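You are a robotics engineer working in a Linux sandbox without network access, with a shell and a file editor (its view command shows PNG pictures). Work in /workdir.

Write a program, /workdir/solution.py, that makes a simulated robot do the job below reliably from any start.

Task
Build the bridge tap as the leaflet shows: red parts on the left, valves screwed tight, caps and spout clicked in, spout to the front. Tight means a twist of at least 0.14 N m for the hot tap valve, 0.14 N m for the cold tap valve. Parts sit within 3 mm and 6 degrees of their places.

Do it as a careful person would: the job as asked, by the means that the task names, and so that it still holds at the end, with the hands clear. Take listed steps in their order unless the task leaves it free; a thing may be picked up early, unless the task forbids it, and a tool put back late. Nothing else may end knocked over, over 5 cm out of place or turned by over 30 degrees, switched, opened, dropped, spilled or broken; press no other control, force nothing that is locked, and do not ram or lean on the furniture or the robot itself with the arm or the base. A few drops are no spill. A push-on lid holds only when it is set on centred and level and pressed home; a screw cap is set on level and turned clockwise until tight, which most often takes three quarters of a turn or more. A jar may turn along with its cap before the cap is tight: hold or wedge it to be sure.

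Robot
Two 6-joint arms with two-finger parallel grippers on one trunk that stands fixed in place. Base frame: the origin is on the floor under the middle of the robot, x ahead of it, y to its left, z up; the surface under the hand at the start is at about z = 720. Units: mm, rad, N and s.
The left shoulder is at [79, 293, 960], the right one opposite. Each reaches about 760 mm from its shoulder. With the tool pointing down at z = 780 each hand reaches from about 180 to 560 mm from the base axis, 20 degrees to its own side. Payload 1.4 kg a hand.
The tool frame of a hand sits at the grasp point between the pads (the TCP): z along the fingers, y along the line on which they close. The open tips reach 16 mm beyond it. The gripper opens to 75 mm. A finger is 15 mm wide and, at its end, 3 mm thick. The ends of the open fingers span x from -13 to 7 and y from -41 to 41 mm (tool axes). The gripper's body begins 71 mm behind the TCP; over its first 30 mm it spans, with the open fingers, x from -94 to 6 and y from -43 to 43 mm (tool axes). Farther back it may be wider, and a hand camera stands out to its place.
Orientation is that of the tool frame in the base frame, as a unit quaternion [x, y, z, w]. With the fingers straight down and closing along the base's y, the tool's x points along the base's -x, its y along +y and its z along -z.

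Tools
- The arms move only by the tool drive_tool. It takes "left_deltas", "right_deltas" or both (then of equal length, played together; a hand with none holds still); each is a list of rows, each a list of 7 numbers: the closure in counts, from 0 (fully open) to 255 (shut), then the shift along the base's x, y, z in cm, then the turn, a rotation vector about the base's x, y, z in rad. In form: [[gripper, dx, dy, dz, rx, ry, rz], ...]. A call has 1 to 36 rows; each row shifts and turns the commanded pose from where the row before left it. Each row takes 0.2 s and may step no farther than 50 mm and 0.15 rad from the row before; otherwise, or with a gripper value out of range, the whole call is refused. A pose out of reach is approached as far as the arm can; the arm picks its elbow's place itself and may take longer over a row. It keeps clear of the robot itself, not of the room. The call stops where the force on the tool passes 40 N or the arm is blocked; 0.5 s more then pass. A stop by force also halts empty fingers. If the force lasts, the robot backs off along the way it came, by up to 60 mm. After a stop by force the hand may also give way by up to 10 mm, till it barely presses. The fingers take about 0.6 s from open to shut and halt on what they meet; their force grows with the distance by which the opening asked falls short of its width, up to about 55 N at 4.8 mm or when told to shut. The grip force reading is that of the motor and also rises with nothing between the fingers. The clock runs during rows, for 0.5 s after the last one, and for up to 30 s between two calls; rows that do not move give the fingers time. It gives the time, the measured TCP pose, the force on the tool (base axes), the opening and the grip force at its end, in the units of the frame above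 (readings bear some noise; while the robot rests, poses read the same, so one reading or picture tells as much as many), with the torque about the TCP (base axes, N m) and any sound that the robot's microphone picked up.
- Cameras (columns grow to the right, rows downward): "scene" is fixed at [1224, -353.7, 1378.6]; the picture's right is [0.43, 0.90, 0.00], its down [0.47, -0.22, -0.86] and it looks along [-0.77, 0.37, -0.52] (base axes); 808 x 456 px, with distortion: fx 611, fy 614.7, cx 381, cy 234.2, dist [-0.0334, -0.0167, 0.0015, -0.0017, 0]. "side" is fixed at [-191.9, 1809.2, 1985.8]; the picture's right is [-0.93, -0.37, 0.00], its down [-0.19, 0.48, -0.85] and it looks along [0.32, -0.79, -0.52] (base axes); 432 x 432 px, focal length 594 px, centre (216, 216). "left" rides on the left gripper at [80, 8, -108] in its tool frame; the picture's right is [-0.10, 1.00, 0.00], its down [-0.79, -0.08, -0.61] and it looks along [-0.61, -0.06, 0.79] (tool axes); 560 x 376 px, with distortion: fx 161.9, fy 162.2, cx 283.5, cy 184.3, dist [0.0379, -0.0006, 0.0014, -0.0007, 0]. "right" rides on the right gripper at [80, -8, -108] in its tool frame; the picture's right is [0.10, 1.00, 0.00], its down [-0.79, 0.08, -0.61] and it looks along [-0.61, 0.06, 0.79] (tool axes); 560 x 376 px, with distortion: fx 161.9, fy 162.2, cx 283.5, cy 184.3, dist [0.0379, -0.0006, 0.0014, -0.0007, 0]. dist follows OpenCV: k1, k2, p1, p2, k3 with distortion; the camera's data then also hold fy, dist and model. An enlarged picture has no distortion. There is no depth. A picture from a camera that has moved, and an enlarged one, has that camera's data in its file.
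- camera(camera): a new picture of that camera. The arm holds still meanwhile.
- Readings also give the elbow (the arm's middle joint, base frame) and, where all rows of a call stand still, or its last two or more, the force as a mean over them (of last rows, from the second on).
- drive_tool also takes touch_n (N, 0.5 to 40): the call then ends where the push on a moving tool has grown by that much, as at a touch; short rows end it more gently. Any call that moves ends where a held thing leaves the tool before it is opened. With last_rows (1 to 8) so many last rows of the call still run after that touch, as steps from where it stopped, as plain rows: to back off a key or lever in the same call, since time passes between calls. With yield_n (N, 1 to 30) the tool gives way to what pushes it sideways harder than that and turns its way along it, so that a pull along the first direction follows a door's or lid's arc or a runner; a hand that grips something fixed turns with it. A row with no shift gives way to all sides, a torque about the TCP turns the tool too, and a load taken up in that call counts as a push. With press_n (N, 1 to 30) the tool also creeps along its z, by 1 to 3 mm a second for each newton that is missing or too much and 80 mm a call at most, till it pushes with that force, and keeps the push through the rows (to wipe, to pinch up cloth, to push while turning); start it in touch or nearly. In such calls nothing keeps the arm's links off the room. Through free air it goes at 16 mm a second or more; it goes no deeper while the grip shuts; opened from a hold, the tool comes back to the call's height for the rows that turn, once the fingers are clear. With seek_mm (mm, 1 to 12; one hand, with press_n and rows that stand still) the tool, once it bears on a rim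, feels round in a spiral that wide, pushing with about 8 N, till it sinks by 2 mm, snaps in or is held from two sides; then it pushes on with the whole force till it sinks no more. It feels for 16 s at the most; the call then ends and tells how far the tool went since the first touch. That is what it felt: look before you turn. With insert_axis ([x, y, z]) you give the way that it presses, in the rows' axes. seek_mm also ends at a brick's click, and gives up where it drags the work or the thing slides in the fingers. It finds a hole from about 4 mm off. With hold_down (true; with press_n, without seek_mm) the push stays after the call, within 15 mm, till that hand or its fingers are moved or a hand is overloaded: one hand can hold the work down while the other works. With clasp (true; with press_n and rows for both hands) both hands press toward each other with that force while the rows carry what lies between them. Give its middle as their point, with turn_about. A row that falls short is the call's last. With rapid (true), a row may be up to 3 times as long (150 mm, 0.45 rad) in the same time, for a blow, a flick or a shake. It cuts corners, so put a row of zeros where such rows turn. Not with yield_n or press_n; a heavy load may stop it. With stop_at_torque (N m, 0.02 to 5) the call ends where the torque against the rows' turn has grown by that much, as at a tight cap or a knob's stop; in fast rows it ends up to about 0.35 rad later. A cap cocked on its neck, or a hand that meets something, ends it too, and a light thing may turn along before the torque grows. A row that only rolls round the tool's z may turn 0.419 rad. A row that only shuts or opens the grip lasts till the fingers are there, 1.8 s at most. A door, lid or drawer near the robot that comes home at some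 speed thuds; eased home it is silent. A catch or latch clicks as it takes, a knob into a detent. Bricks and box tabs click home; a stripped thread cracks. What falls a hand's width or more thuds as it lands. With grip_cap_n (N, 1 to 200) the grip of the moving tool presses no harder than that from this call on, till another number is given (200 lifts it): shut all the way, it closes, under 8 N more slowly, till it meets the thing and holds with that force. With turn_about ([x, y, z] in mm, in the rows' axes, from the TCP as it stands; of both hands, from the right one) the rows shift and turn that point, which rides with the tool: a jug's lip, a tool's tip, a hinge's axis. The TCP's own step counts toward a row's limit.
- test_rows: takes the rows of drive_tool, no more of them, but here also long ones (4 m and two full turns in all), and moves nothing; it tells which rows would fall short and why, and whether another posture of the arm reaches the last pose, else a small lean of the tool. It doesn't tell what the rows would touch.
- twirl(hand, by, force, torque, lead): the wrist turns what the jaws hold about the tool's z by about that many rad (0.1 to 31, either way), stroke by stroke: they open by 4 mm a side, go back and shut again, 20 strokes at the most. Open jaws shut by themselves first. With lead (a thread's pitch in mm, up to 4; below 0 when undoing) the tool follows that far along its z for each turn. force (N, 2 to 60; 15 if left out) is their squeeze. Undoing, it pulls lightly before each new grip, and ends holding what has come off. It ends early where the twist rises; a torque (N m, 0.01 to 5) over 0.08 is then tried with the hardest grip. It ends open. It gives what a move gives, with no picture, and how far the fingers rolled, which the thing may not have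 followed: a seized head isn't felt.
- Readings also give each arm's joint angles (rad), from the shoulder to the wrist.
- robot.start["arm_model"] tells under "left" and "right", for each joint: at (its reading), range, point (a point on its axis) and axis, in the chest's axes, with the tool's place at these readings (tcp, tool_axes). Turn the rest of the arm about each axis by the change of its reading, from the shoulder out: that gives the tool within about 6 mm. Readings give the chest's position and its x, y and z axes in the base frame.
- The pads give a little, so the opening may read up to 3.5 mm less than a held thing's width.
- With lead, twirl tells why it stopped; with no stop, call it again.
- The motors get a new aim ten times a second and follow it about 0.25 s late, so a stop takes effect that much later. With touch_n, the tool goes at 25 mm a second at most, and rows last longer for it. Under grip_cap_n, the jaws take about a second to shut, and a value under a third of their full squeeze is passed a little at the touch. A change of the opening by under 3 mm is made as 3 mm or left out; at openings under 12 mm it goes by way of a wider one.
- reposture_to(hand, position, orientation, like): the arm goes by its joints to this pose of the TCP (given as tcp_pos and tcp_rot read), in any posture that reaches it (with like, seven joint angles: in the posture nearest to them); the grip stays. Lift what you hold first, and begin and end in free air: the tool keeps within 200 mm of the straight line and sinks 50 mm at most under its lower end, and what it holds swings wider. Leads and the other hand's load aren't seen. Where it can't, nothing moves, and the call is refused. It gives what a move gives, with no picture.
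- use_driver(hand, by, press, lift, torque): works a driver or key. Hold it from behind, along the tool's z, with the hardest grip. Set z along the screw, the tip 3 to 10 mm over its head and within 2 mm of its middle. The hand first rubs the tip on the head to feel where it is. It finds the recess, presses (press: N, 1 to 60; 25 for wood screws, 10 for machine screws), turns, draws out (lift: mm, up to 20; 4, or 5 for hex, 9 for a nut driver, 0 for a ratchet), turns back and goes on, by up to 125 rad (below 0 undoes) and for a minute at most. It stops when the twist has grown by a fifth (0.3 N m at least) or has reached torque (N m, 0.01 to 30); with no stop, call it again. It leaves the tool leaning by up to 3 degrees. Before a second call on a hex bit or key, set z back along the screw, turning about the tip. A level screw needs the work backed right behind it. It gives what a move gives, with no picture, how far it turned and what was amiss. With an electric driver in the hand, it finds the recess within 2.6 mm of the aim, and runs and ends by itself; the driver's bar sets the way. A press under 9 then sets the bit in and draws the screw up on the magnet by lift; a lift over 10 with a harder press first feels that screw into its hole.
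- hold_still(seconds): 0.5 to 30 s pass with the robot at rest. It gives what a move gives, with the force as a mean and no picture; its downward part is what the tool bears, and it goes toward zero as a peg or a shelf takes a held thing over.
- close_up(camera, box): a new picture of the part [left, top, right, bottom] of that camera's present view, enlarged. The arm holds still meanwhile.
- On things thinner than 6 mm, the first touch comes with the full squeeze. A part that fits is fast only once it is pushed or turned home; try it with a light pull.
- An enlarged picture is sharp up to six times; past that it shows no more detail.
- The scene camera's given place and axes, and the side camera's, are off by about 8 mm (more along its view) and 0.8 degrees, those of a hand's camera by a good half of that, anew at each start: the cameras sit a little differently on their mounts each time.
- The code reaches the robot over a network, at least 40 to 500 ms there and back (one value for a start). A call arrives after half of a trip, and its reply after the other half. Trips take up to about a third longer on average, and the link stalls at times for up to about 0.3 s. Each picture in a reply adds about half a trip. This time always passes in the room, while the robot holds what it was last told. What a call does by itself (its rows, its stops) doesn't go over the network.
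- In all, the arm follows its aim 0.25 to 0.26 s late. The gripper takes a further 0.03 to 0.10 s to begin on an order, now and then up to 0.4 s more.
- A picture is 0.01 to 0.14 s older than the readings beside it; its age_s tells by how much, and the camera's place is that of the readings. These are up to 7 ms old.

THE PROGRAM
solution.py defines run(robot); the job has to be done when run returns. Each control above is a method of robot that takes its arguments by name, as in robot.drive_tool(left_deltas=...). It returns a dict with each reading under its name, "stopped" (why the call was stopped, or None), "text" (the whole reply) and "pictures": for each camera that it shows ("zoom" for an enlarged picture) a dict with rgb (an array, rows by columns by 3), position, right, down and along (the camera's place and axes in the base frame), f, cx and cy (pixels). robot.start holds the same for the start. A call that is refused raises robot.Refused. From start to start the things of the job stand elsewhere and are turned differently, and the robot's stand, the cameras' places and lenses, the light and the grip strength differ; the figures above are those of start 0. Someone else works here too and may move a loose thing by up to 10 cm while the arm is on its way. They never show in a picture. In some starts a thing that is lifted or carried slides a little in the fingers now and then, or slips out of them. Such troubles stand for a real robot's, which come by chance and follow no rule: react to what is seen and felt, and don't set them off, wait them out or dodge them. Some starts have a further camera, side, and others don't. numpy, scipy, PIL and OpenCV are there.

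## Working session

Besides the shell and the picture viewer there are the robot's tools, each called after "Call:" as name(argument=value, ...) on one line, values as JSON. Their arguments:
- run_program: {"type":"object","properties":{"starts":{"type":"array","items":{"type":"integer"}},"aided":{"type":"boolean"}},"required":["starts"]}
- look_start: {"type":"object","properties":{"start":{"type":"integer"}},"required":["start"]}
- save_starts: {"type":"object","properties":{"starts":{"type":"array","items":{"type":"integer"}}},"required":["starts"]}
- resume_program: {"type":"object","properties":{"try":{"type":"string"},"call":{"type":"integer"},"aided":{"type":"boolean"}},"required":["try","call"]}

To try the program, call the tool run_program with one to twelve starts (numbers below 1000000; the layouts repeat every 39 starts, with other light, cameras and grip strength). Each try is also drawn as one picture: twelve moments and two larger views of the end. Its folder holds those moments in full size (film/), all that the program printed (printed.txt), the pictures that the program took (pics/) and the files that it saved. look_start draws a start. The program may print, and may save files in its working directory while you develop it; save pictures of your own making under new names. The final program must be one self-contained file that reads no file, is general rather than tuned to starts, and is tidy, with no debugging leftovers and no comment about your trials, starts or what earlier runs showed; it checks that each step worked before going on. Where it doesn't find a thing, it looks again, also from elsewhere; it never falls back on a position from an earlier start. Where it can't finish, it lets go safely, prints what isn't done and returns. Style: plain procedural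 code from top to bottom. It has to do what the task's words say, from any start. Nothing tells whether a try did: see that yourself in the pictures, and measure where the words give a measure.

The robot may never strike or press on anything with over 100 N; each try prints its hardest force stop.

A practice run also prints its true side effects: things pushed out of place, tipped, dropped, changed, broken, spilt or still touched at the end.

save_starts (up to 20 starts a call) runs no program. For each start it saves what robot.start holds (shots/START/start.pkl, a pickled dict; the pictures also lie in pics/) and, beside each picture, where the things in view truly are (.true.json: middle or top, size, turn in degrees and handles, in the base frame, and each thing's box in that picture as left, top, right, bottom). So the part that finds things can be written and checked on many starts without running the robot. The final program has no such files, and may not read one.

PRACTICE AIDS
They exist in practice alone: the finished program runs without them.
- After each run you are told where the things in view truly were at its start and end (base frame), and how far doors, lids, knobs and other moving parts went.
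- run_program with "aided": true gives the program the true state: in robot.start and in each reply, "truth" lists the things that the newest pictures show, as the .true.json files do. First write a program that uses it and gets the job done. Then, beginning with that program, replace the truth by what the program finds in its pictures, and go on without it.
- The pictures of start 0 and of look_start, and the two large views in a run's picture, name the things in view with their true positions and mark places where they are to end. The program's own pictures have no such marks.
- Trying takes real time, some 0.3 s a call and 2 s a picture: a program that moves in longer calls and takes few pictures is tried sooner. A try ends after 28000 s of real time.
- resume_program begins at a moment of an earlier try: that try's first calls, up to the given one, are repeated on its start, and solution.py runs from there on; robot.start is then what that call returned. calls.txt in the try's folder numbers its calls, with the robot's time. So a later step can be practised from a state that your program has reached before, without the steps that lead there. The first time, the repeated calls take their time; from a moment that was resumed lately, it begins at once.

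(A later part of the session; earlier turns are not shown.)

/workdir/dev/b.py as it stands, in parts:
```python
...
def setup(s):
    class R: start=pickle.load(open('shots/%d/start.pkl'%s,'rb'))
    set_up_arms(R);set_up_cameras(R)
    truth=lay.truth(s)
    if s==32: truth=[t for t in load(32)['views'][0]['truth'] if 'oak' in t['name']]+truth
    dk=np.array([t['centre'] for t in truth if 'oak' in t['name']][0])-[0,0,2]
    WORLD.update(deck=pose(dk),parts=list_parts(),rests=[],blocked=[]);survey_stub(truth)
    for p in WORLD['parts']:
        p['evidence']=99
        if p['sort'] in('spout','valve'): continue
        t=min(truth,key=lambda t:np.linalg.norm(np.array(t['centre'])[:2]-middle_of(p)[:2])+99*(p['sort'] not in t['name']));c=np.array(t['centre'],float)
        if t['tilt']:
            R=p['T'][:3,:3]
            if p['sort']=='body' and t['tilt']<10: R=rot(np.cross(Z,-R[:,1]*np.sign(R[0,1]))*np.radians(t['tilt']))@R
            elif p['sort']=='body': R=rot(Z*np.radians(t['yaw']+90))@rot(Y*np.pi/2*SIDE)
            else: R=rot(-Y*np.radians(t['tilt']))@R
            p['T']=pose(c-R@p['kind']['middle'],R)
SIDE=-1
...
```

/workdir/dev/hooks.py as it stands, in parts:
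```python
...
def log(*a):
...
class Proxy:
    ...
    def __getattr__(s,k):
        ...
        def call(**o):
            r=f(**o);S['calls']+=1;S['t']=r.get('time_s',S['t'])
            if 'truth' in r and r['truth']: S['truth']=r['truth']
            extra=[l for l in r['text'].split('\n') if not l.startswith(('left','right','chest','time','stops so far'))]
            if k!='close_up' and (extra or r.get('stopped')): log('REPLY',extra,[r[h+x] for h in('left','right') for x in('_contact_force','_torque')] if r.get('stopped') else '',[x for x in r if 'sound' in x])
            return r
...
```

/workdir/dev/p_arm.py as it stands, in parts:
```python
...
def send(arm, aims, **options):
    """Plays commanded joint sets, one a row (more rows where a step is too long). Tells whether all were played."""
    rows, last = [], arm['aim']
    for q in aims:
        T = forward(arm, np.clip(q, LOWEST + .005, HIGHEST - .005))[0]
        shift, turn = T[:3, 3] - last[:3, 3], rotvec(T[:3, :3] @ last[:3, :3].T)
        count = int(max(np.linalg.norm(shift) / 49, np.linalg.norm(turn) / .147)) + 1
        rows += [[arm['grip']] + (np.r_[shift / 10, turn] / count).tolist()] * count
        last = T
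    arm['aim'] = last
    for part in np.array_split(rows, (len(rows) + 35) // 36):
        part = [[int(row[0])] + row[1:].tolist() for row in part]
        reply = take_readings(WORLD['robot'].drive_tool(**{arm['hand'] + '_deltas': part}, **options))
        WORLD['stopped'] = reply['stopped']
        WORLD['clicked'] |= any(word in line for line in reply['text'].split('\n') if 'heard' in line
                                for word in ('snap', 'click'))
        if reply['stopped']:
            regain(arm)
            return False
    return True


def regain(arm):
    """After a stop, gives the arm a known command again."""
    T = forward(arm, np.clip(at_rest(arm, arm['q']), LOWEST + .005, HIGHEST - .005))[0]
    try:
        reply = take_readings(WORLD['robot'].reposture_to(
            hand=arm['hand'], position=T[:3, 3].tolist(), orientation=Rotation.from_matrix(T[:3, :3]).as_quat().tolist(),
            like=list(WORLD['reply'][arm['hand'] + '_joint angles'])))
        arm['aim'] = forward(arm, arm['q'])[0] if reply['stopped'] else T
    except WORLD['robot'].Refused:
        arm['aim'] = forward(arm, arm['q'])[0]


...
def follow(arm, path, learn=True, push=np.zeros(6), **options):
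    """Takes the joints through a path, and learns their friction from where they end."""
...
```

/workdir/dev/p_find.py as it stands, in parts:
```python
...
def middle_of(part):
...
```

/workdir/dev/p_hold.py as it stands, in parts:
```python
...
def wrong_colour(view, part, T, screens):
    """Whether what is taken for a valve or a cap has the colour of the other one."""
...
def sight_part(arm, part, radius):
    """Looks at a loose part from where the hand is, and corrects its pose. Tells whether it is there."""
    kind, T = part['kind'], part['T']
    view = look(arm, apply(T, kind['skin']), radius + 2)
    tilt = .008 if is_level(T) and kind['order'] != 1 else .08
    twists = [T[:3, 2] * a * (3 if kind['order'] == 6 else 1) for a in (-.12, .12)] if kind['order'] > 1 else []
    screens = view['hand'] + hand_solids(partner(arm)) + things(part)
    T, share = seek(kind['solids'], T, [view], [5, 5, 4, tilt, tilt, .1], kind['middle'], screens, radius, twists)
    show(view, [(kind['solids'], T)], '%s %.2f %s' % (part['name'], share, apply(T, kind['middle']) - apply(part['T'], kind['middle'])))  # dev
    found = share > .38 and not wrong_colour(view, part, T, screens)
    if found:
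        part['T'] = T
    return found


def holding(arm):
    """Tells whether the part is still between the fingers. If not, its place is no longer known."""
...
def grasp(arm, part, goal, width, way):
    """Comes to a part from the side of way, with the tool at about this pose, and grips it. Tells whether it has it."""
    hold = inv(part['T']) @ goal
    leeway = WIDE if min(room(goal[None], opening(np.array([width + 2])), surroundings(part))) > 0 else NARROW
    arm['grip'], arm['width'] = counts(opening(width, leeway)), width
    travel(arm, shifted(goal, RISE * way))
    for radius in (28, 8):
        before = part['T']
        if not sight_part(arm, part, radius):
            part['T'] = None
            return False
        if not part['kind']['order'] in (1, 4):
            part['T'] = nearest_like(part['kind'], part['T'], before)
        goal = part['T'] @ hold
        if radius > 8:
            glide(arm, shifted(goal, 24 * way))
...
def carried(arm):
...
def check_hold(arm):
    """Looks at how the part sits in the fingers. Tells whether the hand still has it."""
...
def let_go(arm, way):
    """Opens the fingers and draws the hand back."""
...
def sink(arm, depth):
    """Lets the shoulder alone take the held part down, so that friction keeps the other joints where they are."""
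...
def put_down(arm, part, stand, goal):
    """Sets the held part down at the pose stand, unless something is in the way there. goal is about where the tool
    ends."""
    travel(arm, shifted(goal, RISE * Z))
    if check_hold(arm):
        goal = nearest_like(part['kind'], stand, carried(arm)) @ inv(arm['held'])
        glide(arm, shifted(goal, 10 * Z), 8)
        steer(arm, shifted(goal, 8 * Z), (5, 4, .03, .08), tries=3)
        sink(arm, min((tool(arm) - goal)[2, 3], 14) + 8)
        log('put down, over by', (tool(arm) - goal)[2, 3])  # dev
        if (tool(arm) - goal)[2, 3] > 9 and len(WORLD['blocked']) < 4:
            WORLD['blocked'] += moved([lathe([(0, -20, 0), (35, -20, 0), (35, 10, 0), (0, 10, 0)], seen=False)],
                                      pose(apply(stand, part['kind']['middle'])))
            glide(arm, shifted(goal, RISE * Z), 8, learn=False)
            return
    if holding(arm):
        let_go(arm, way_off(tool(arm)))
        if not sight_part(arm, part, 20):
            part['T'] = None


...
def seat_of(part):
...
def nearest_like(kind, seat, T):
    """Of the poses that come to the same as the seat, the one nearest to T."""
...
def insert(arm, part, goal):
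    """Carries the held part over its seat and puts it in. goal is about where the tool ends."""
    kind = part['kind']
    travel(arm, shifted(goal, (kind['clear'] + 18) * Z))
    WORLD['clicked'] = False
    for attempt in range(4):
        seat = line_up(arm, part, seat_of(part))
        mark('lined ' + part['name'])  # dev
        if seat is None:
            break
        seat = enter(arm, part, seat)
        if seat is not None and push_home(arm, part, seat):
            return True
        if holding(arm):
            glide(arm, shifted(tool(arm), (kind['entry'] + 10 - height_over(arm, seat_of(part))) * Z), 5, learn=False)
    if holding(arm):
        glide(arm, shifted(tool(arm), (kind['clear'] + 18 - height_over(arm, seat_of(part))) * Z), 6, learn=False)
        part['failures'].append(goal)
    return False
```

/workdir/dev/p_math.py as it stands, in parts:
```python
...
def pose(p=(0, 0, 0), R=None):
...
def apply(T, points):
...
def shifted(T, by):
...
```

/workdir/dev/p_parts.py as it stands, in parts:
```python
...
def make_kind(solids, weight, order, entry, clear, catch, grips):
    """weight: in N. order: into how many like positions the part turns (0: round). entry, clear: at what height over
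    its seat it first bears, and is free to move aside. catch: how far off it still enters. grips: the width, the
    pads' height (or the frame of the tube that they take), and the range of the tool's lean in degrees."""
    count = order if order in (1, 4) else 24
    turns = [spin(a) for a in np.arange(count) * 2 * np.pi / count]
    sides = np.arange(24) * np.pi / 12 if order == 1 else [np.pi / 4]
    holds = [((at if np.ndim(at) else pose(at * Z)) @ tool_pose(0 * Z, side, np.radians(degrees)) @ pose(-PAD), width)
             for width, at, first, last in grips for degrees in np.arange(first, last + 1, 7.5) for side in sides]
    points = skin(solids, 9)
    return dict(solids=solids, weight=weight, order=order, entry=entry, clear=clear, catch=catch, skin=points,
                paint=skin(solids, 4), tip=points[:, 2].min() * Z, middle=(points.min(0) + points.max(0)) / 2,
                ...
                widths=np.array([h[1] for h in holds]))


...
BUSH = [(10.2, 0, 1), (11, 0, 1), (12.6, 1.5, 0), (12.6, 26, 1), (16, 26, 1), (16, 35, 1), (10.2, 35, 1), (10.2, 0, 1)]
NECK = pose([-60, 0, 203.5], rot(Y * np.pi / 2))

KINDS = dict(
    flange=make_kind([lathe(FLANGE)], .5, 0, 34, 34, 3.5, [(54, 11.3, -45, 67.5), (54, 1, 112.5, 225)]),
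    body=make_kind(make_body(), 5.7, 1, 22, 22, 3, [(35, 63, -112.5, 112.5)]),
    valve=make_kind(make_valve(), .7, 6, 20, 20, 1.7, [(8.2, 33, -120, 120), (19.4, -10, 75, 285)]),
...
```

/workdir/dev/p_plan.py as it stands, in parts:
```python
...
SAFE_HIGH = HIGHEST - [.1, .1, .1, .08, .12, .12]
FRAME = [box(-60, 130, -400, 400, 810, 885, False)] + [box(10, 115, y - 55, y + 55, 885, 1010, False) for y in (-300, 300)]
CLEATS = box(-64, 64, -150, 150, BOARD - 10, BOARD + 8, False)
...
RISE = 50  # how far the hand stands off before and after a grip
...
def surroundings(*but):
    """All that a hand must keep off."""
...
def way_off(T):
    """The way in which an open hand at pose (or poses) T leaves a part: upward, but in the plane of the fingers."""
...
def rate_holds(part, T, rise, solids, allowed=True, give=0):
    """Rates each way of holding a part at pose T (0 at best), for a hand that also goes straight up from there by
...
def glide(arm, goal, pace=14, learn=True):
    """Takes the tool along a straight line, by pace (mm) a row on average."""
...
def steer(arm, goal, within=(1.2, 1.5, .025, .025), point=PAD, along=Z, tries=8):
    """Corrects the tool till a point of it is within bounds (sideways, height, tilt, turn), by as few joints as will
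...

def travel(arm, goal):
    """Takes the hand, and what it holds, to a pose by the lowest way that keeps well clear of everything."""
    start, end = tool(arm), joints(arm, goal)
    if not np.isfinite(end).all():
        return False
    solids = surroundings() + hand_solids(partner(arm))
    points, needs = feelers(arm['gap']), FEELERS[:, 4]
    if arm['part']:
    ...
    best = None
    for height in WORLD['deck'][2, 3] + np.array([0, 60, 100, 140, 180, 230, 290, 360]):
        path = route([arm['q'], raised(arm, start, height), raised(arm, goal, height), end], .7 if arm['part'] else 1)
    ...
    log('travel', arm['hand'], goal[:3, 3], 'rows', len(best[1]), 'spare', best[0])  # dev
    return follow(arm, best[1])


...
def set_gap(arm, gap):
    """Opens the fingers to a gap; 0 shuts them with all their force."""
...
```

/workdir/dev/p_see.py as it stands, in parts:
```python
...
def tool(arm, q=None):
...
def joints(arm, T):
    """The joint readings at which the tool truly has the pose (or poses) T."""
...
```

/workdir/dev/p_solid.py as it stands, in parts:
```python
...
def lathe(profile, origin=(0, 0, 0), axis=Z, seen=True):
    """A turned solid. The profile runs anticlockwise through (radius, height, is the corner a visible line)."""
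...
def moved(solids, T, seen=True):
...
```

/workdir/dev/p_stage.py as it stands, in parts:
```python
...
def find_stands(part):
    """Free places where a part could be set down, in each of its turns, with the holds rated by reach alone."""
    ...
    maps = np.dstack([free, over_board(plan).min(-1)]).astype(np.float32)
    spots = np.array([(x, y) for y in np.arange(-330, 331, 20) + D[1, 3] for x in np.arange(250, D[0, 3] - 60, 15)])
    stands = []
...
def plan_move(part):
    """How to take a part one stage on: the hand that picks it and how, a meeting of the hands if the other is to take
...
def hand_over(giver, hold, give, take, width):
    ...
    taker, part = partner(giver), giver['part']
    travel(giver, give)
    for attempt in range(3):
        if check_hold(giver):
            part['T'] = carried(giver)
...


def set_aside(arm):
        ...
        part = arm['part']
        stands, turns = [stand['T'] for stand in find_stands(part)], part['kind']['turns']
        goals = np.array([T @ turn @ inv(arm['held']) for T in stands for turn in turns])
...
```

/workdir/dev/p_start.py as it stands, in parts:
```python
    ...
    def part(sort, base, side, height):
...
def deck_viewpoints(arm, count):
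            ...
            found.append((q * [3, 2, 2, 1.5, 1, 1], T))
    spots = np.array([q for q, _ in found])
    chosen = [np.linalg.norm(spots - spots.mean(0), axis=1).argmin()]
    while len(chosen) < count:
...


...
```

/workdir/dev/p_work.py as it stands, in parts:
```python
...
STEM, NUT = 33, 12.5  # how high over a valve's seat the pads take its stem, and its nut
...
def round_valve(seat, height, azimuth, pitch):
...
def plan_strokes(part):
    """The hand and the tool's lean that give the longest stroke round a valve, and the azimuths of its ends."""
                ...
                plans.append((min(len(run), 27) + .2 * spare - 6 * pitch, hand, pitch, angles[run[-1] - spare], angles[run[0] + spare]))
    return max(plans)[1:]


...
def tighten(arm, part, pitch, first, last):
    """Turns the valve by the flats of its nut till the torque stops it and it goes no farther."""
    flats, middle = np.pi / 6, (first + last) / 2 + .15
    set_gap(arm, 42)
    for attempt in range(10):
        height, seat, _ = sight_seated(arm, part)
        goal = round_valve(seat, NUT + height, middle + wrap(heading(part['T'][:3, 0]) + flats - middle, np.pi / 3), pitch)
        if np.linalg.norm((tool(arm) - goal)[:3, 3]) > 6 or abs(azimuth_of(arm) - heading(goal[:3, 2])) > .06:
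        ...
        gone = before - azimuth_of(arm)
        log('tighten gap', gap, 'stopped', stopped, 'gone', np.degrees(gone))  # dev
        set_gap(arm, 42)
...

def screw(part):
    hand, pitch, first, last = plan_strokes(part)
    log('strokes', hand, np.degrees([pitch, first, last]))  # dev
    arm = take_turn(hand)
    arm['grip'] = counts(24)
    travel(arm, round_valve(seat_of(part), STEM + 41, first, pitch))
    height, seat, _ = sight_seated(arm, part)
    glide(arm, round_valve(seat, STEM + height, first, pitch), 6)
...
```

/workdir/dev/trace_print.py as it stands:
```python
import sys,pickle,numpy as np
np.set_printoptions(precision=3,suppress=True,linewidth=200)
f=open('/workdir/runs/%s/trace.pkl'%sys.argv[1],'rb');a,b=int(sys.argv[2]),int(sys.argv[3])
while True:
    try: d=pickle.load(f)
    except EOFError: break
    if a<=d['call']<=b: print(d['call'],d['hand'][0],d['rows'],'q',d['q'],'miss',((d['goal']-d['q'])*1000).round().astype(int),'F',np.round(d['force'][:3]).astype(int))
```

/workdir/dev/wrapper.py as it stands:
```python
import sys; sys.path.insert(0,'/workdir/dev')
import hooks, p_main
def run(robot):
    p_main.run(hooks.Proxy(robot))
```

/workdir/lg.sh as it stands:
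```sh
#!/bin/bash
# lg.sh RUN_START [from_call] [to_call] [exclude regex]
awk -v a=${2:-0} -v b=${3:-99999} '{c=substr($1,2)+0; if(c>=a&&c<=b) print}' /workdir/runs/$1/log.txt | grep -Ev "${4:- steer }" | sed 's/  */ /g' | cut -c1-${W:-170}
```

View /tmp/m.png

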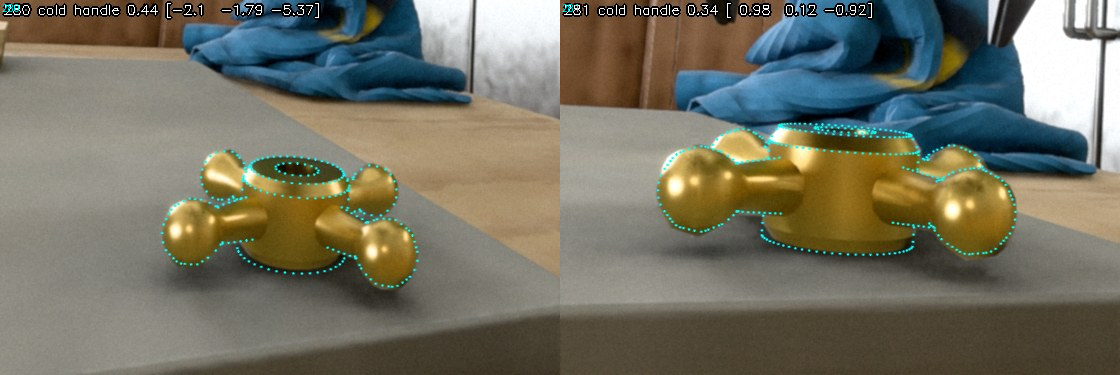

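```bash
cd /workdir; cat > /tmp/sh.py <<'E'
import re,glob,collections,numpy as np,sys
d=collections.defaultdict(list);low=[]
for f in sorted(sum((glob.glob('runs/%s_*/log.txt'%a) for a in sys.argv[1:]),[])):
    for l in open(f):
        m=re.match(r'\[.*\] #(\d+) (?:hot |cold )?(flange|body|valve|shroud|handle|cap|bush|spout) ([\d.]+) \[(.*)\]',l)
        if m:
            d[m[2]].append(float(m[3]))
            if float(m[3])<.45: low.append((f[5:-8],m[1],m[2],m[3],np.round(np.linalg.norm(list(map(float,m[4].split()))),1)))
for k,v in d.items(): print(k,len(v),np.percentile(v,[0,5,15,25,50,75,100]).round(2))
print(*[' '.join(map(str,x)) for x in low],sep=' | ')
E
python3 /tmp/sh.py 031
```

```text
flange 78 [0.04 0.52 0.62 0.73 0.79 0.83 0.88]
body 45 [0.   0.47 0.55 0.57 0.6  0.64 0.74]
valve 49 [0.41 0.42 0.44 0.46 0.51 0.57 0.65]
shroud 87 [0.06 0.55 0.62 0.64 0.71 0.76 0.84]
handle 70 [0.13 0.33 0.34 0.43 0.52 0.55 0.65]
cap 50 [0.54 0.65 0.74 0.76 0.83 0.89 0.91]
bush 18 [0.54 0.57 0.69 0.7  0.73 0.78 0.82]
spout 48 [0.51 0.56 0.59 0.6  0.65 0.68 0.84]
031_start13 107 valve 0.43 3.5 | 031_start13 108 valve 0.42 1.2 | 031_start13 146 valve 0.44 2.4 | 031_start13 148 valve 0.41 2.6 | 031_start13 173 valve 0.44 2.5 | 031_start13 174 valve 0.44 0.7 | 031_start15 82 flange 0.04 24.7 | 031_start18 170 valve 0.44 3.2 | 031_start18 171 valve 0.41 3.9 | 031_start18 197 valve 0.44 4.1 | 031_start18 236 shroud 0.06 11.2 | 031_start18 242 shroud 0.16 34.2 | 031_start18 257 handle 0.29 10.8 | 031_start18 280 handle 0.44 6.0 | 031_start18 281 handle 0.34 1.3 | 031_start18 284 handle 0.44 6.1 | 031_start18 285 handle 0.33 1.6 | 031_start18 288 handle 0.43 5.4 | 031_start18 289 handle 0.34 1.0 | 031_start18 293 handle 0.34 1.6 | 031_start18 296 handle 0.44 5.2 | 031_start18 297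 handle 0.32 2.2 | 031_start18 300 handle 0.43 5.8 | 031_start18 301 handle 0.34 1.6 | 031_start18 304 handle 0.44 6.1 | 031_start18 305 handle 0.34 1.3 | 031_start18 308 handle 0.43 5.4 | 031_start18 309 handle 0.33 1.5 | 031_start18 312 handle 0.44 5.3 | 031_start18 313 handle 0.34 1.4 | 031_start18 317 handle 0.33 1.3 | 031_start18 320 handle 0.43 5.3 | 031_start18 321 handle 0.33 1.6 | 031_start18 324 handle 0.44 5.3 | 031_start18 325 handle 0.34 1.3 | 031_start24 160 handle 0.13 15.1 | 031_start26 189 handle 0.44 0.4 | 031_start26 198 handle 0.44 1.4 | 031_start36 89 body 0.07 31.8 | 031_start36 103 body 0.00 0.0
```

```bash
cd /workdir; for d in runs/031_*; do echo $d; grep -E "strokes|tighten" $d/log.txt | head -9 | sed -E 's/tighten gap //; s/stopped //; s/  */ /g' | tr '\n' ';' | cut -c1-420; echo; done; W=150 ./lg.sh 031_start13 302 374 "paint|steer|travel"; python3 dev/trace_print.py 031_start13 364 372
```

```text
runs/031_start10
[193 464] strokes left [ 45. 45. -85.];[256 664] 22.30 True gone 10.32;[261 671] 22.30 True gone -0.08;[302 744] strokes right [ 45. 90. -40.];[372 955] 22.30 True gone 12.70;[383 976] 22.30 True gone 0.19;

runs/031_start13
[302 550] strokes left [ 60. 50. -80.];[371 737] 22.40 True gone 0.79;[584 1057] strokes right [ 65. 85. -30.];[679 1287] 22.40 False gone 27.52;[693 1317] 22.40 False gone 26.67;[706 1336] 8.10 False gone 0.00;[719 1355] 8.10 False gone 0.00;[731 1372] 8.10 False gone 0.00;[744 1390] 8.10 False gone 0.00;

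runs/031_start14
[193 441] strokes left [ 25. 55. -75.];[260 648] 22.40 False gone 27.93;[265 661] 22.40 True gone 21.44;[275 681] 22.40 True gone 0.69;[303 738] strokes right [ 65. 95. -30.];[366 931] 22.40 True gone 0.61;

runs/031_start15
[254 502] strokes left [ 60. 35. -90.];[316 673] 22.60 True gone 10.71;[321 678] 22.30 True gone 0.05;[346 719] strokes right [ 30. 85. -50.];[405 889] 22.30 True gone 11.84;[410 896] 22.60 True gone 0.01;

runs/031_start18
[406 791] strokes left [ 65. 25. -65.];[486 988] 22.60 True gone 9.86;[491 994] 22.30 True gone -0.06;[524 1052] strokes right [ 65. 65. -30.];[613 1262] 22.60 True gone 8.74;[618 1268] 22.60 True gone -0.00;

runs/031_start20
[194 463] strokes left [ 25. 50. -80.];[253 652] 22.60 False gone 27.69;[261 674] 22.60 True gone 22.08;[266 681] 22.60 True gone 0.29;[299 744] strokes right [ 65. 95. -30.];[360 926] 22.60 True gone 0.61;

runs/031_start24
[197 464] strokes left [ 25. 50. -80.];[257 665] 22.40 True gone 14.92;[262 673] 22.40 True gone 0.05;[302 747] strokes right [ 65. 95. -35.];[365 942] 22.40 False gone 27.67;[369 956] 22.40 False gone 27.23;[376 971] 22.40 True gone 2.30;

runs/031_start26
[227 474] strokes left [ 65. 35. -70.];[295 662] 22.50 False gone 27.40;[303 684] 22.50 True gone 24.63;[308 689] 22.50 True gone 0.18;[343 750] strokes right [ 65. 75. -30.];[412 934] 22.50 False gone 27.65;[422 953] 22.50 True gone 6.79;[429 961] 22.50 True gone -0.04;

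runs/031_start3
[191 392] strokes left [ 40. 45. -90.];[258 585] 22.60 True gone 0.98;[293 643] strokes right [ 45. 90. -40.];[366 836] 22.60 True gone 0.18;

runs/031_start36
[318 660] strokes left [ 40. 45. -85.];[391 852] 22.60 False gone 27.82;[398 865] 22.60 True gone 20.02;[405 877] 22.60 True gone 0.90;[436 931] strokes right [ 50. 90. -40.];[495 1099] 22.40 True gone 1.20;

[302 550] #129 seated 0.56 0.38 off [-1.3 -0.6 3.4] h 5.0 yaw -11.9
[302 550] MARK screw hot valve cpu 81
[302 550] strokes left [ 60. 50. -80.]
[305 564] #130 seated 0.51 0.37 off [0.7 0.4 1.1] h 5.6 yaw -8.1
[307 567] #131 seated 0.51 0.37 off [ 0.6 -0.8 0.4] h 5.4 yaw -9.1
[312 582] #132 seated 0.50 0.37 off [ 0.5 -1.5 0.3] h 4.7 yaw -18.2
[317 598] #133 seated 0.50 0.43 off [ 0.2 -0.5 0.2] h 4.1 yaw -27.6
[322 614] #134 seated 0.49 0.46 off [0.6 0.1 0.2] h 3.4 yaw -36.5
[327 630] #135 seated 0.50 0.43 off [ 0.9 -0.1 0.3] h 2.8 yaw -44.5
[332 646] #136 seated 0.47 0.37 off [ 0.3 -1. 0.2] h 2.1 yaw -54.0
[337 662] #137 seated 0.45 0.44 off [-0.3 -0.8 0.6] h 1.4 yaw -63.7
[344 680] #138 seated 0.48 0.43 off [-0.7 -1.1 0.2] h 0.8 yaw -73.3
[353 702] #139 seated 0.47 0.44 off [ 0.3 -1.1 0.4] h 0.1 yaw -83.5
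[360 720] #140 seated 0.47 0.43 off [ 0.6 -2. 0.1] h -0.2 yaw -71.2
[362 721] #141 seated 0.48 0.37 off [ 1.3 -1. -0.3] h -0.2 yaw -71.7
[370 736] REPLY ['stopped in row 7 (left hand): the torque grew by the amount asked; the commanded pose is now the measured one'] [[-0.3, -0.6, 0.3], 
[371 737] tighten gap 22.40 stopped True gone 0.79
[373 738] #142 seated 0.56 0.57 off [ 0.7 -0.3 1.7] h 0.1 yaw -70.9
[374 742] MARK cold valve cpu 84
[374 742] PLAN cold valve -0.70 right None 0 (np.int64(1), np.int64(22)) -0.29 -0.41
364 l 2 q [-0.408  0.714  0.044 -1.657  0.598  0.442] miss [  2 -12   1   2 -10  -2] F [-1  0 -1]
365 l 1 q [-0.407  0.711  0.044 -1.654  0.594  0.442] miss [-1 -8  0 -1  2  1] F [ 1  0 -1]
366 l 2 q [-0.413  0.711  0.044 -1.668  0.622  0.445] miss [ 0  0  0  1 -8 -1] F [ 0 -1 -1]
367 l 5 q [-0.407  0.712  0.063 -1.705  0.588  0.435] miss [ 2 -1  5  5 -7 -4] F [ 0 -1  1]
368 l 1 q [-0.409  0.712  0.064 -1.697  0.59   0.435] miss [ 2  0  0  6 -2  0] F [-1  0  0]
371 l 33 q [-0.404  0.705  0.084 -1.726  0.583  0.419] miss [ 125  -77  172 -220 -516 -360] F [ 2 -2 -1]
```

```bash
cd /workdir/dev; cp p_*.py old/; python3 - <<'E'
import re
def sub(f,a,b,n=1):
    s=open(f).read(); assert s.count(a)>=1,(f,a); 
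    if n==1: assert s.count(a)==1,(f,a,s.count(a))
    open(f,'w').write(s.replace(a,b))
sub('p_arm.py',"""        if reply['stopped']:
            regain(arm)""","""        if reply['stopped'] or 'out of reach' in reply['text']:
            regain(arm)""")
sub('p_arm.py','"""After a stop, gives the arm a known command again."""','"""After a stop or a row that fell short, gives the arm a known command again."""')
sub('p_plan.py',"FRAME = [box(-60, 130, -400, 400, 810, 885, False)] + [box(10, 115, y - 55, y + 55, 885, 1010, False) for y in (-300, 300)]",
"FRAME = [box(-60, 183, -470, 470, 775, 922, False)] + [box(0, 135, y - 70, y + 70, 885, 1030, False) for y in (-300, 300)]")
sub('p_hold.py',"""    found = share > .38 and not wrong_colour(view, part, T, screens)""",
"""    moved_by = np.linalg.norm(apply(T, kind['middle']) - apply(part['T'], kind['middle']))
    found = share > (.27 if moved_by < 7 else .36) and not wrong_colour(view, part, T, screens)""")
sub('hooks.py',"if not l.startswith(('left','right','chest','time','stops so far'))]","if 'reach' in l or not l.startswith(('left','right','chest','time','stops so far'))]")
E
cat stub.py | head -40; cat /tmp/fk.py | head -40
```

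```text
from p_main import *
import hooks
def truth_pose(kind,t):
    c=np.array(t['centre'],float);yaw=np.radians(t['yaw'])
    if kind=='spout': return pose(c+[59,107,0],rot([np.pi/2,0,0]))
    if kind=='valve': return pose(c-[0,0,14],rot([0,0,yaw]))
    return pose(c-[0,0,t['size'][2]/2],rot([0,0,yaw+(np.pi/2 if kind=='body' else 0)]))
def survey_stub(truth):
    key={'flange':'deck flange','body':'bridge body','hot valve':'hot tap valve','cold valve':'cold tap valve','shroud':'valve shroud','handle':'cross handle','hot cap':'hot index cap','cold cap':'cold index cap','bush':'spout bush','spout':'swan neck spout'}
    dk=np.array([t['centre'] for t in truth if 'oak' in t['name']][0])-[0,0,2];left=sorted(truth,key=lambda t:-t['centre'][1])
    for p in WORLD['parts']:
        kind=p['name'].split()[-1];n=key.get(p['name'],key.get(kind));t=[t for t in left if t['name']==n][0];left.remove(t)
        p['T']=WORLD['deck']@pose(-dk)@truth_pose(kind,t)
    P={p['name']:p for p in WORLD['parts']}
    WORLD['rests']=moved([box(-20,20,-50,50,-22,0,False)],pose((P['hot valve']['T']+P['cold valve']['T'])[:3,3]/2))+moved([box(-16,16,-22,-10,50,60,False),box(-145,20,-22,-10,138,148,False)],P['spout']['T'])
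import sys;sys.path.insert(0,'/workdir/dev')
import fake,hooks
from stub import *
import p_fit,p_see,p_hold,p_main,p_start,p_find
ff=lambda solids,T,views,*a,**k:(p_fit.fit(solids,T,views,*a,**k)[0],.7,np.zeros(6))
p_see.fit=p_hold.fit=ff
p_see.slide=lambda *a,**k:[]
r=fake.Fake(int(sys.argv[1]))
def fd():
    WORLD['deck']=pose(np.array([t['centre'] for t in r.start['truth'] if 'oak' in t['name']][0])-[0,0,2]);return True
p_main.find_deck=fd
real=p_find.survey
def sv(w,n,t=False):
    real(w,n,t)
    if not any(p['seated'] for p in WORLD['parts']):
        survey_stub(r.start['truth'])
        for p in WORLD['parts']: p['evidence']=99
    return True
p_main.survey=sv
p_main.run(hooks.Proxy(r))
```

```bash
cd /workdir/dev; cat > /tmp/ed.py <<'E'
def sub(f,a,b):
    f='/workdir/dev/'+f; s=open(f).read(); assert s.count(a)==1,(f,a,s.count(a))
    open(f,'w').write(s.replace(a,b))
E
cp /tmp/ed.py ed.py; python3 - <<'E'
from ed import sub
sub('p_plan.py','''def travel(arm, goal):
    """Takes the hand, and what it holds, to a pose by the lowest way that keeps well clear of everything."""
    start, end = tool(arm), joints(arm, goal)
    if not np.isfinite(end).all():
        return False
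''','''def find_way(arm, goal, heights):
    """Rows of joints to a pose, by the first of these heights over the deck that keeps the hand and what it holds
    well clear of everything."""
    start, end = tool(arm), joints(arm, goal)
''')
sub('p_plan.py',"    for height in WORLD['deck'][2, 3] + np.array([0, 60, 100, 140, 180, 230, 290, 360]):","    for height in WORLD['deck'][2, 3] + np.array(heights):")
sub('p_plan.py','''    return follow(arm, best[1])
''','''    return best[1]


def travel(arm, goal):
    """Takes the hand to a pose; by a higher way if it is stopped on the first. Tells whether it got there."""
    for heights in ([0, 60, 100, 140, 180, 230, 290, 360], [230, 290, 360]) if np.isfinite(joints(arm, goal)).all() else ():
        if follow(arm, find_way(arm, goal, heights)) or np.abs(arm['q'] - joints(arm, goal)).max() < .04:
            return True
    return False
''')
sub('p_hold.py','''    travel(arm, shifted(goal, RISE * way))
    for radius in (28, 8):
''','''    if not travel(arm, shifted(goal, RISE * way)):
        part['failures'].append(goal)
        part['evidence'] = 0
        return False
    for radius in (28, 8):
''')
sub('p_hold.py','''    travel(arm, shifted(goal, RISE * Z))
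    if check_hold(arm):
        goal = nearest_like(part['kind'], stand, carried(arm)) @ inv(arm['held'])
        glide(arm, shifted(goal, 10 * Z), 8)
        steer(arm, shifted(goal, 8 * Z), (5, 4, .03, .08), tries=3)
        sink(arm, min((tool(arm) - goal)[2, 3], 14) + 8)
        log('put down, over by', (tool(arm) - goal)[2, 3])  # dev
        if (tool(arm) - goal)[2, 3] > 9 and len(WORLD['blocked']) < 4:
            WORLD['blocked'] += moved([lathe([(0, -20, 0), (35, -20, 0), (35, 10, 0), (0, 10, 0)], seen=False)],
                                      pose(apply(stand, part['kind']['middle'])))
            glide(arm, shifted(goal, RISE * Z), 8, learn=False)
            return
    if holding(arm):
        let_go(arm, way_off(tool(arm)))
''','''    if travel(arm, shifted(goal, RISE * Z)) and check_hold(arm):
        goal = nearest_like(part['kind'], stand, carried(arm)) @ inv(arm['held'])
        glide(arm, shifted(goal, 10 * Z), 8)
        steer(arm, shifted(goal, 8 * Z), (5, 4, .03, .08), tries=3)
        sink(arm, min((tool(arm) - goal)[2, 3], 14) + 8)
        log('put down, over by', (tool(arm) - goal)[2, 3])  # dev
    if holding(arm) and (tool(arm) - goal)[2, 3] > 9 and len(WORLD['blocked']) < 6:
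        WORLD['blocked'] += moved([lathe([(0, -20, 0), (35, -20, 0), (35, 10, 0), (0, 10, 0)], seen=False)],
                                  pose(apply(stand, part['kind']['middle'])))
        glide(arm, shifted(tool(arm), RISE * Z), 8, learn=False)
    elif holding(arm):
        let_go(arm, way_off(tool(arm)))
''')
sub('p_hold.py','''    travel(arm, shifted(goal, (kind['clear'] + 18) * Z))
    WORLD['clicked'] = False
''','''    if not travel(arm, shifted(goal, (kind['clear'] + 18) * Z)):
        part['failures'].append(goal)
        return False
    WORLD['clicked'] = False
''')
sub('p_work.py','''    return max(plans)[1:]
''','''    return max(plans)[1:] if plans else None
''')
sub('p_work.py','''    hand, pitch, first, last = plan_strokes(part)
''','''    """Screws a valve that rests on its thread down and tight. Tells whether it is."""
    strokes = plan_strokes(part)
    if strokes is None:
        return False
    hand, pitch, first, last = strokes
''')
sub('p_work.py','''    travel(arm, round_valve(seat_of(part), STEM + 41, first, pitch))
''','''    if not travel(arm, round_valve(seat_of(part), STEM + 41, first, pitch)):
        return False
''')
sub('p_work.py','''    flats, middle = np.pi / 6, (first + last) / 2 + .15
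''','''    flats, middle, stops = np.pi / 6, (first + last) / 2 + .15, 0
''')
sub('p_work.py','''        set_gap(arm, 42)
        if stopped and gone < .06:
''','''        set_gap(arm, 42)
        stops += stopped
        if stopped and stops > 1 and gone < .06:
''')
sub('p_stage.py','''    travel(giver, give)
    for attempt in range(3):
''','''    for attempt in range(3 * travel(giver, give)):
''')
sub('p_stage.py',"for x in np.arange(250, D[0, 3] - 60, 15)","for x in np.arange(265, D[0, 3] - 60, 15)")
sub('p_stage.py',"stands, turns = [stand['T'] for stand in find_stands(part)], part['kind']['turns']","stands, turns = [stand['T'] for stand in find_stands(part)] or [part['T']], part['kind']['turns']")
sub('p_start.py','''    spots = np.array([q for q, _ in found])
''','''    if not found:
        return []
    spots = np.array([q for q, _ in found])
''')
E
cp wrapper.py ../solution.py; cd ..; (time python3 dev/b.py 0 1 2 3 4 5 6 7 8 9 10 11 12 13 14 15 16 17 18 19 > /tmp/b1.txt 2>&1 &  python3 dev/b.py 20 21 22 23 24 25 26 27 28 29 30 31 32 33 34 35 36 37 38 > /tmp/b2.txt 2>&1; wait) 2>&1 | tail -3; cat /tmp/b1.txt /tmp/b2.txt | sed -E 's/ [a-z]{2}:[LR]-?[0-4]( |$)/ /g; s/ [a-z]{2}:[LR]-?[0-4]( |$)/ /g; s/ [a-z]{2}:[LR]-?[0-4]( |$)/ /g'
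```

```text
real	3m44.657s
user	3m37.454s
sys	0m0.943s
0 bo:L-6 ha:R-6 sp:L-11 10s
1 fl:L-7>R-0 bo:L-5 ca:R-0 sp:L-11 10s
2 bo:L-11>L-4 ca:L-0 sp:L-12 16s
3 bo:R-5 ca:R-0 sp:L-11 9s
4 bo:L-5 ca:R-0 sp:L-11 9s
5 bo:L-7 ca:L-0 sp:L-12 10s
6 bo:R-7 ha:R-8>L-1 sp:L-16 9s
7 bo:R-10 ca:R-0 sp:L-11 11s
8 bo:R-7 sh:Rx-10 sp:L-11 20s
9 bo:R-5 ca:R-0 sp:L-11 9s
10 fl:L-6>R-0 bo:L-7 sh:R-12 sp:L-11 11s
11 bo:L-6 ca:L-0 sp:L-12 8s
12 bo:L-5 ca:R-0 sp:L-11 8s
13 bo:L-13>L-5 ca:R-0 sp:L-16 11s
14 ha:L-2 bu:Lx-14 sp:L-12 12s
15 fl:L-6>R-0 ca:L-0 sp:L-10 9s
16 sh:Rx-10 sp:L-11 17s
17 fl:L-7>R-0 bo:L-7 ca:R-0 sp:L-11 10s
18 bo:L-7 ha:R-14>L-8 ha:R-10>R-4 ca:R-9>L-3 sp:L-38>L-22 17s
19 bo:L-5 ca:R-0 sp:L-16 7s
20 fl:L-7>R-0 sh:Lx-10 sp:L-11 22s
21 bo:R-8 ca:R-0 sp:L-15 9s
22 bo:R-6 ca:R-0 sp:L-11 9s
23 bo:L-6 ca:R-0 sp:L-10 9s
24 fl:L-7>R-0 ca:L-0 bu:Lx-10 sp:L-11 23s
25 bo:L-8 sh:R-6>L-0 sh:Rx-10 sp:L-12 24s
26 bo:R-21>L-6 va:R-7 bu:L-1 sp:L-33>L-17 13s
27 bo:R-28>L-14>R-4 ha:R-7>R-1 sp:L-11 19s
28 fl:L-6>R-0 bo:L-7 ca:R-0 sp:L-10 10s
29 bo:L-6 ha:R-8>L-1 sp:L-16 8s
30 bo:L-5 sh:R-6>L-0 sp:L-16 8s
31 fl:L-7>R-0 bo:R-51>L-30>L-9 ca:R-0 sp:L-10 13s
32 bo:L-99 ca:R-0 sp:L-16 8s
33 bo:R-8 ca:R-0 sp:L-11 8s
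34 bo:R-9 ca:R-0 sp:L-11 9s
35 bo:L-7 ca:R-0 sp:L-15 6s
36 bo:L-99 ca:R-0 sp:L-11 8s
37 bo:L-13>R-5 sh:R-6>R-0 sp:L-15 14s
38 bo:R-5 ca:R-0 sp:L-11 6s
```

```bash
cd /workdir; cat > /tmp/lb.py <<'E'
import sys;sys.path.insert(0,'/workdir/dev')
import b,hooks,p_plan
from sv import *
hooks.S['quiet']=True
for s in (26,27,31,32,36):
  for side in (-1,1):
    b.SIDE=side;b.setup(s);p=WORLD['parts'][2]
    for f in WORLD['parts'][:2]: f['T']=seat_of(f);f['seated']=True
    o=[]
    for x in (155,165,172,183):
        p_plan.FRAME[0]=box(-60,x,-470,470,790,905,False)
        now,g=rate_holds(p,p['T'],RISE,surroundings(p));o.append('%d: %s n=%d'%(x,now.max(1).round(0),np.isfinite(now).sum()))
    print(s,side,middle_of(p).round(),'boss dir',p['T'][:3,2].round(2),*o,flush=True)
E
python3 /tmp/lb.py; for s in 27 31 32; do ls shots/$s/pics/*scene.png; done; python3 mont.py /tmp/m.png 2 shots/27/pics/000_scene.png shots/31/pics/000_scene.png shots/32/pics/000_scene.png shots/36/pics/000_scene.png
```

```text
26 -1 [389.   9. 738.] boss dir [-0.95 -0.31  0.  ] 155: [-5. -4.] n=44 165: [-5. -4.] n=42 172: [-5. -4.] n=42 183: [-5. -4.] n=40
26 1 [389.   9. 738.] boss dir [0.95 0.31 0.  ] 155: [-4. -4.] n=22 165: [-4. -4.] n=22 172: [-4. -4.] n=22 183: [-4. -4.] n=22
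27 -1 [ 285. -124.  738.] boss dir [ 0.97 -0.22  0.  ] 155: [-4. -3.] n=27 165: [-4. -3.] n=24 172: [-4. -3.] n=22 183: [-5. -3.] n=17
27 1 [ 285. -124.  738.] boss dir [-0.97  0.22  0.  ] 155: [-inf -inf] n=0 165: [-inf -inf] n=0 172: [-inf -inf] n=0 183: [-inf -inf] n=0
31 -1 [293.  46. 738.] boss dir [-0.9   0.44  0.  ] 155: [-inf  -5.] n=9 165: [-inf  -6.] n=6 172: [-inf  -6.] n=4 183: [-inf  -8.] n=2
31 1 [293.  46. 738.] boss dir [ 0.9  -0.44  0.  ] 155: [-3. -4.] n=38 165: [-3. -4.] n=36 172: [-3. -4.] n=34 183: [-3. -4.] n=30
32 -1 [306. 149. 738.] boss dir [-0.93 -0.36  0.  ] 155: [ -7. -inf] n=3 165: [-10. -inf] n=1 172: [-inf -inf] n=0 183: [-inf -inf] n=0
32 1 [306. 149. 738.] boss dir [0.93 0.36 0.  ] 155: [-3. -6.] n=25 165: [-3. -6.] n=25 172: [-3. -6.] n=25 183: [-3. -6.] n=22
36 -1 [295.  84. 738.] boss dir [-1.   -0.05  0.  ] 155: [-inf -inf] n=0 165: [-inf -inf] n=0 172: [-inf -inf] n=0 183: [-inf -inf] n=0
36 1 [295.  84. 738.] boss dir [1.   0.05 0.  ] 155: [-3. -4.] n=32 165: [-3. -4.] n=32 172: [-3. -4.] n=30 183: [-3. -4.] n=24
shots/27/pics/000_scene.png
shots/31/pics/000_scene.png
shots/32/pics/000_scene.png
```

View /tmp/m.png

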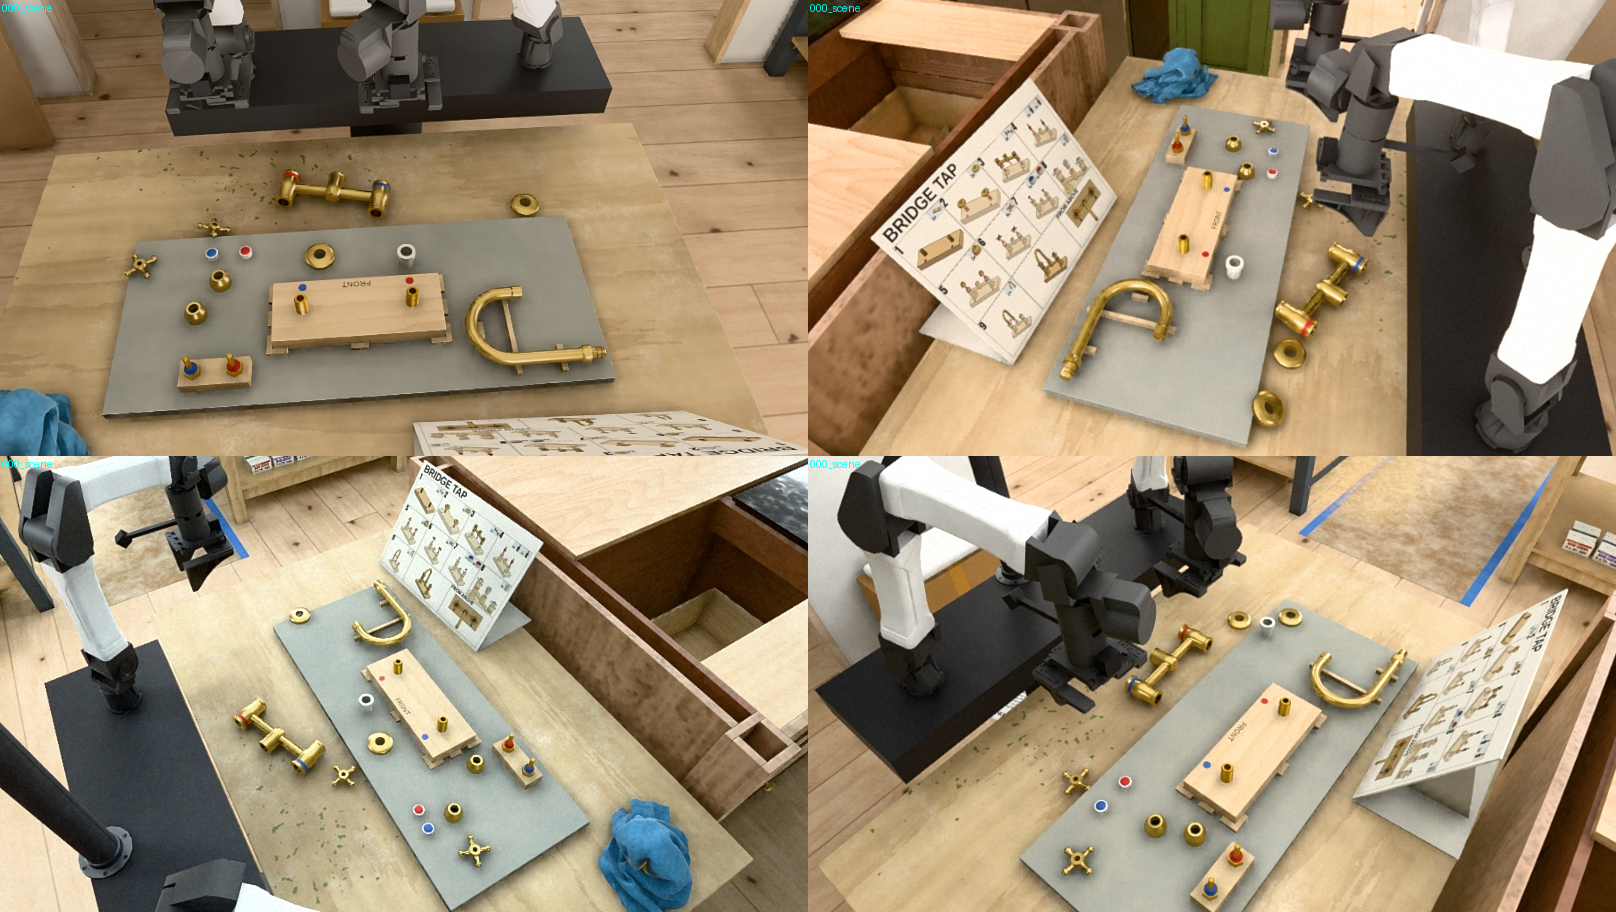

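```bash
cd /workdir/dev; python3 - <<'E'
from ed import sub
sub('p_parts.py','''    pads' height (or the frame of the tube that they take), and the range of the tool's lean in degrees."""''',
'''    pads' height (or the frame of what they take), the range of the tool's lean in degrees and, if only some will do,
    the sides from which it may come."""''')
sub('p_parts.py','''             for width, at, first, last in grips for degrees in np.arange(first, last + 1, 7.5) for side in sides]''',
'''             for width, at, first, last, *only in grips for degrees in np.arange(first, last + 1, 7.5)
             for side in only or sides]''')
sub('p_parts.py','''NECK = pose([-60, 0, 203.5], rot(Y * np.pi / 2))
''','''NECK = pose([-60, 0, 203.5], rot(Y * np.pi / 2))
BOSS_ENDS = [(52, pose([-4 * way, 0, 52], rot(Y * way * np.pi / 2)), -37.5, 37.5, np.pi / 2, -np.pi / 2) for way in (1, -1)]
''')
sub('p_parts.py',"[(35, 63, -112.5, 112.5)]),","[(35, 63, -112.5, 112.5)] + BOSS_ENDS),")
sub('b.py',"R=rot(Z*np.radians(t['yaw']+90))@rot(Y*np.pi/2*SIDE)","R=min((rot(Z*np.radians(t['yaw']+90+FLIPY))@rot(Y*np.pi/2*k) for k in (1,-1)),key=lambda R:R[0,2])")
sub('b.py',"SIDE=-1","FLIPY=0")
E
cd ..; cat > /tmp/lb.py <<'E'
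import sys;sys.path.insert(0,'/workdir/dev')
import b,hooks,p_plan,time
from sv import *
hooks.S['quiet']=True
for s in map(int,sys.argv[1:]):
  for flip in (0,180):
    b.FLIPY=flip;b.setup(s);p=WORLD['parts'][2];t=time.time()
    for f in WORLD['parts'][:2]: f['T']=seat_of(f);f['seated']=True
    w='%d %s y%s'%(s,middle_of(p).round(),p['T'][:3,1].round(1))
    for n in range(5):
        plan=plan_move(p);w+=' %s%.0f w%.0f'%(plan['arm']['hand'][0].upper(),max(-99,plan['score']),plan['width'])
        if plan['stand']: p['T']=plan['stand']['T'];p['moves']+=1;w+=' >%s%s'%(middle_of(p).round(),p['T'][:3,2].round(1))
        else: break
    print(w,'%.0fs'%(time.time()-t),flush=True)
E
python3 /tmp/lb.py 26 27 31 > /tmp/b1.txt & python3 /tmp/lb.py 32 36; wait; cat /tmp/b1.txt
```

```text
32 [306. 149. 738.] y[-0.4  0.9  0. ] L-32 w52 >[310. 130. 738.][ 0.7 -0.7  0. ] R-26 w35 >[ 325. -170.  759.][0. 0. 1.] L-5 w35 5s
32 [306. 149. 738.] y[ 0.4 -0.9  0. ] L-18 w52 >[325. 310. 738.][ 0.9 -0.5  0. ] L-9 w35 2s
36 [295.  84. 738.] y[-0.1  1.   0. ] R-34 w52 >[ 265. -280.  738.][ 1. -0.  0.] R-33 w35 >[400.  20. 777.][0. 0. 1.] L-19 w35 >[295. -20. 759.][0. 0. 1.] R-5 w35 12s
36 [295.  84. 738.] y[ 0.1 -1.   0. ] L-18 w52 >[295. 340. 738.][1. 0. 0.] L-9 w35 1s
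26 [389.   9. 738.] y[-0.3  1.   0. ] R-21 w35 >[ 310. -140.  759.][0. 0. 1.] L-6 w35 3s
26 [389.   9. 738.] y[ 0.3 -1.   0. ] L-12 w35 2s
27 [ 285. -124.  738.] y[-0.2 -1.   0. ] R-17 w52 >[ 265. -400.  738.][1. 0. 0.] R-9 w35 2s
27 [ 285. -124.  738.] y[0.2 1.  0. ] L-31 w52 >[460. 200. 756.][-0.9  0.5  0. ] L-22 w35 >[295. 180. 759.][0. 0. 1.] R-4 w35 5s
31 [293.  46. 738.] y[0.4 0.9 0. ] L-30 w52 >[460. 250. 756.][-0.9  0.5  0. ] L-22 w35 >[295. 130. 759.][0. 0. 1.] R-4 w35 5s
31 [293.  46. 738.] y[-0.4 -0.9  0. ] R-17 w52 >[ 280. -370.  738.][1. 0. 0.] R-9 w35 2s
```

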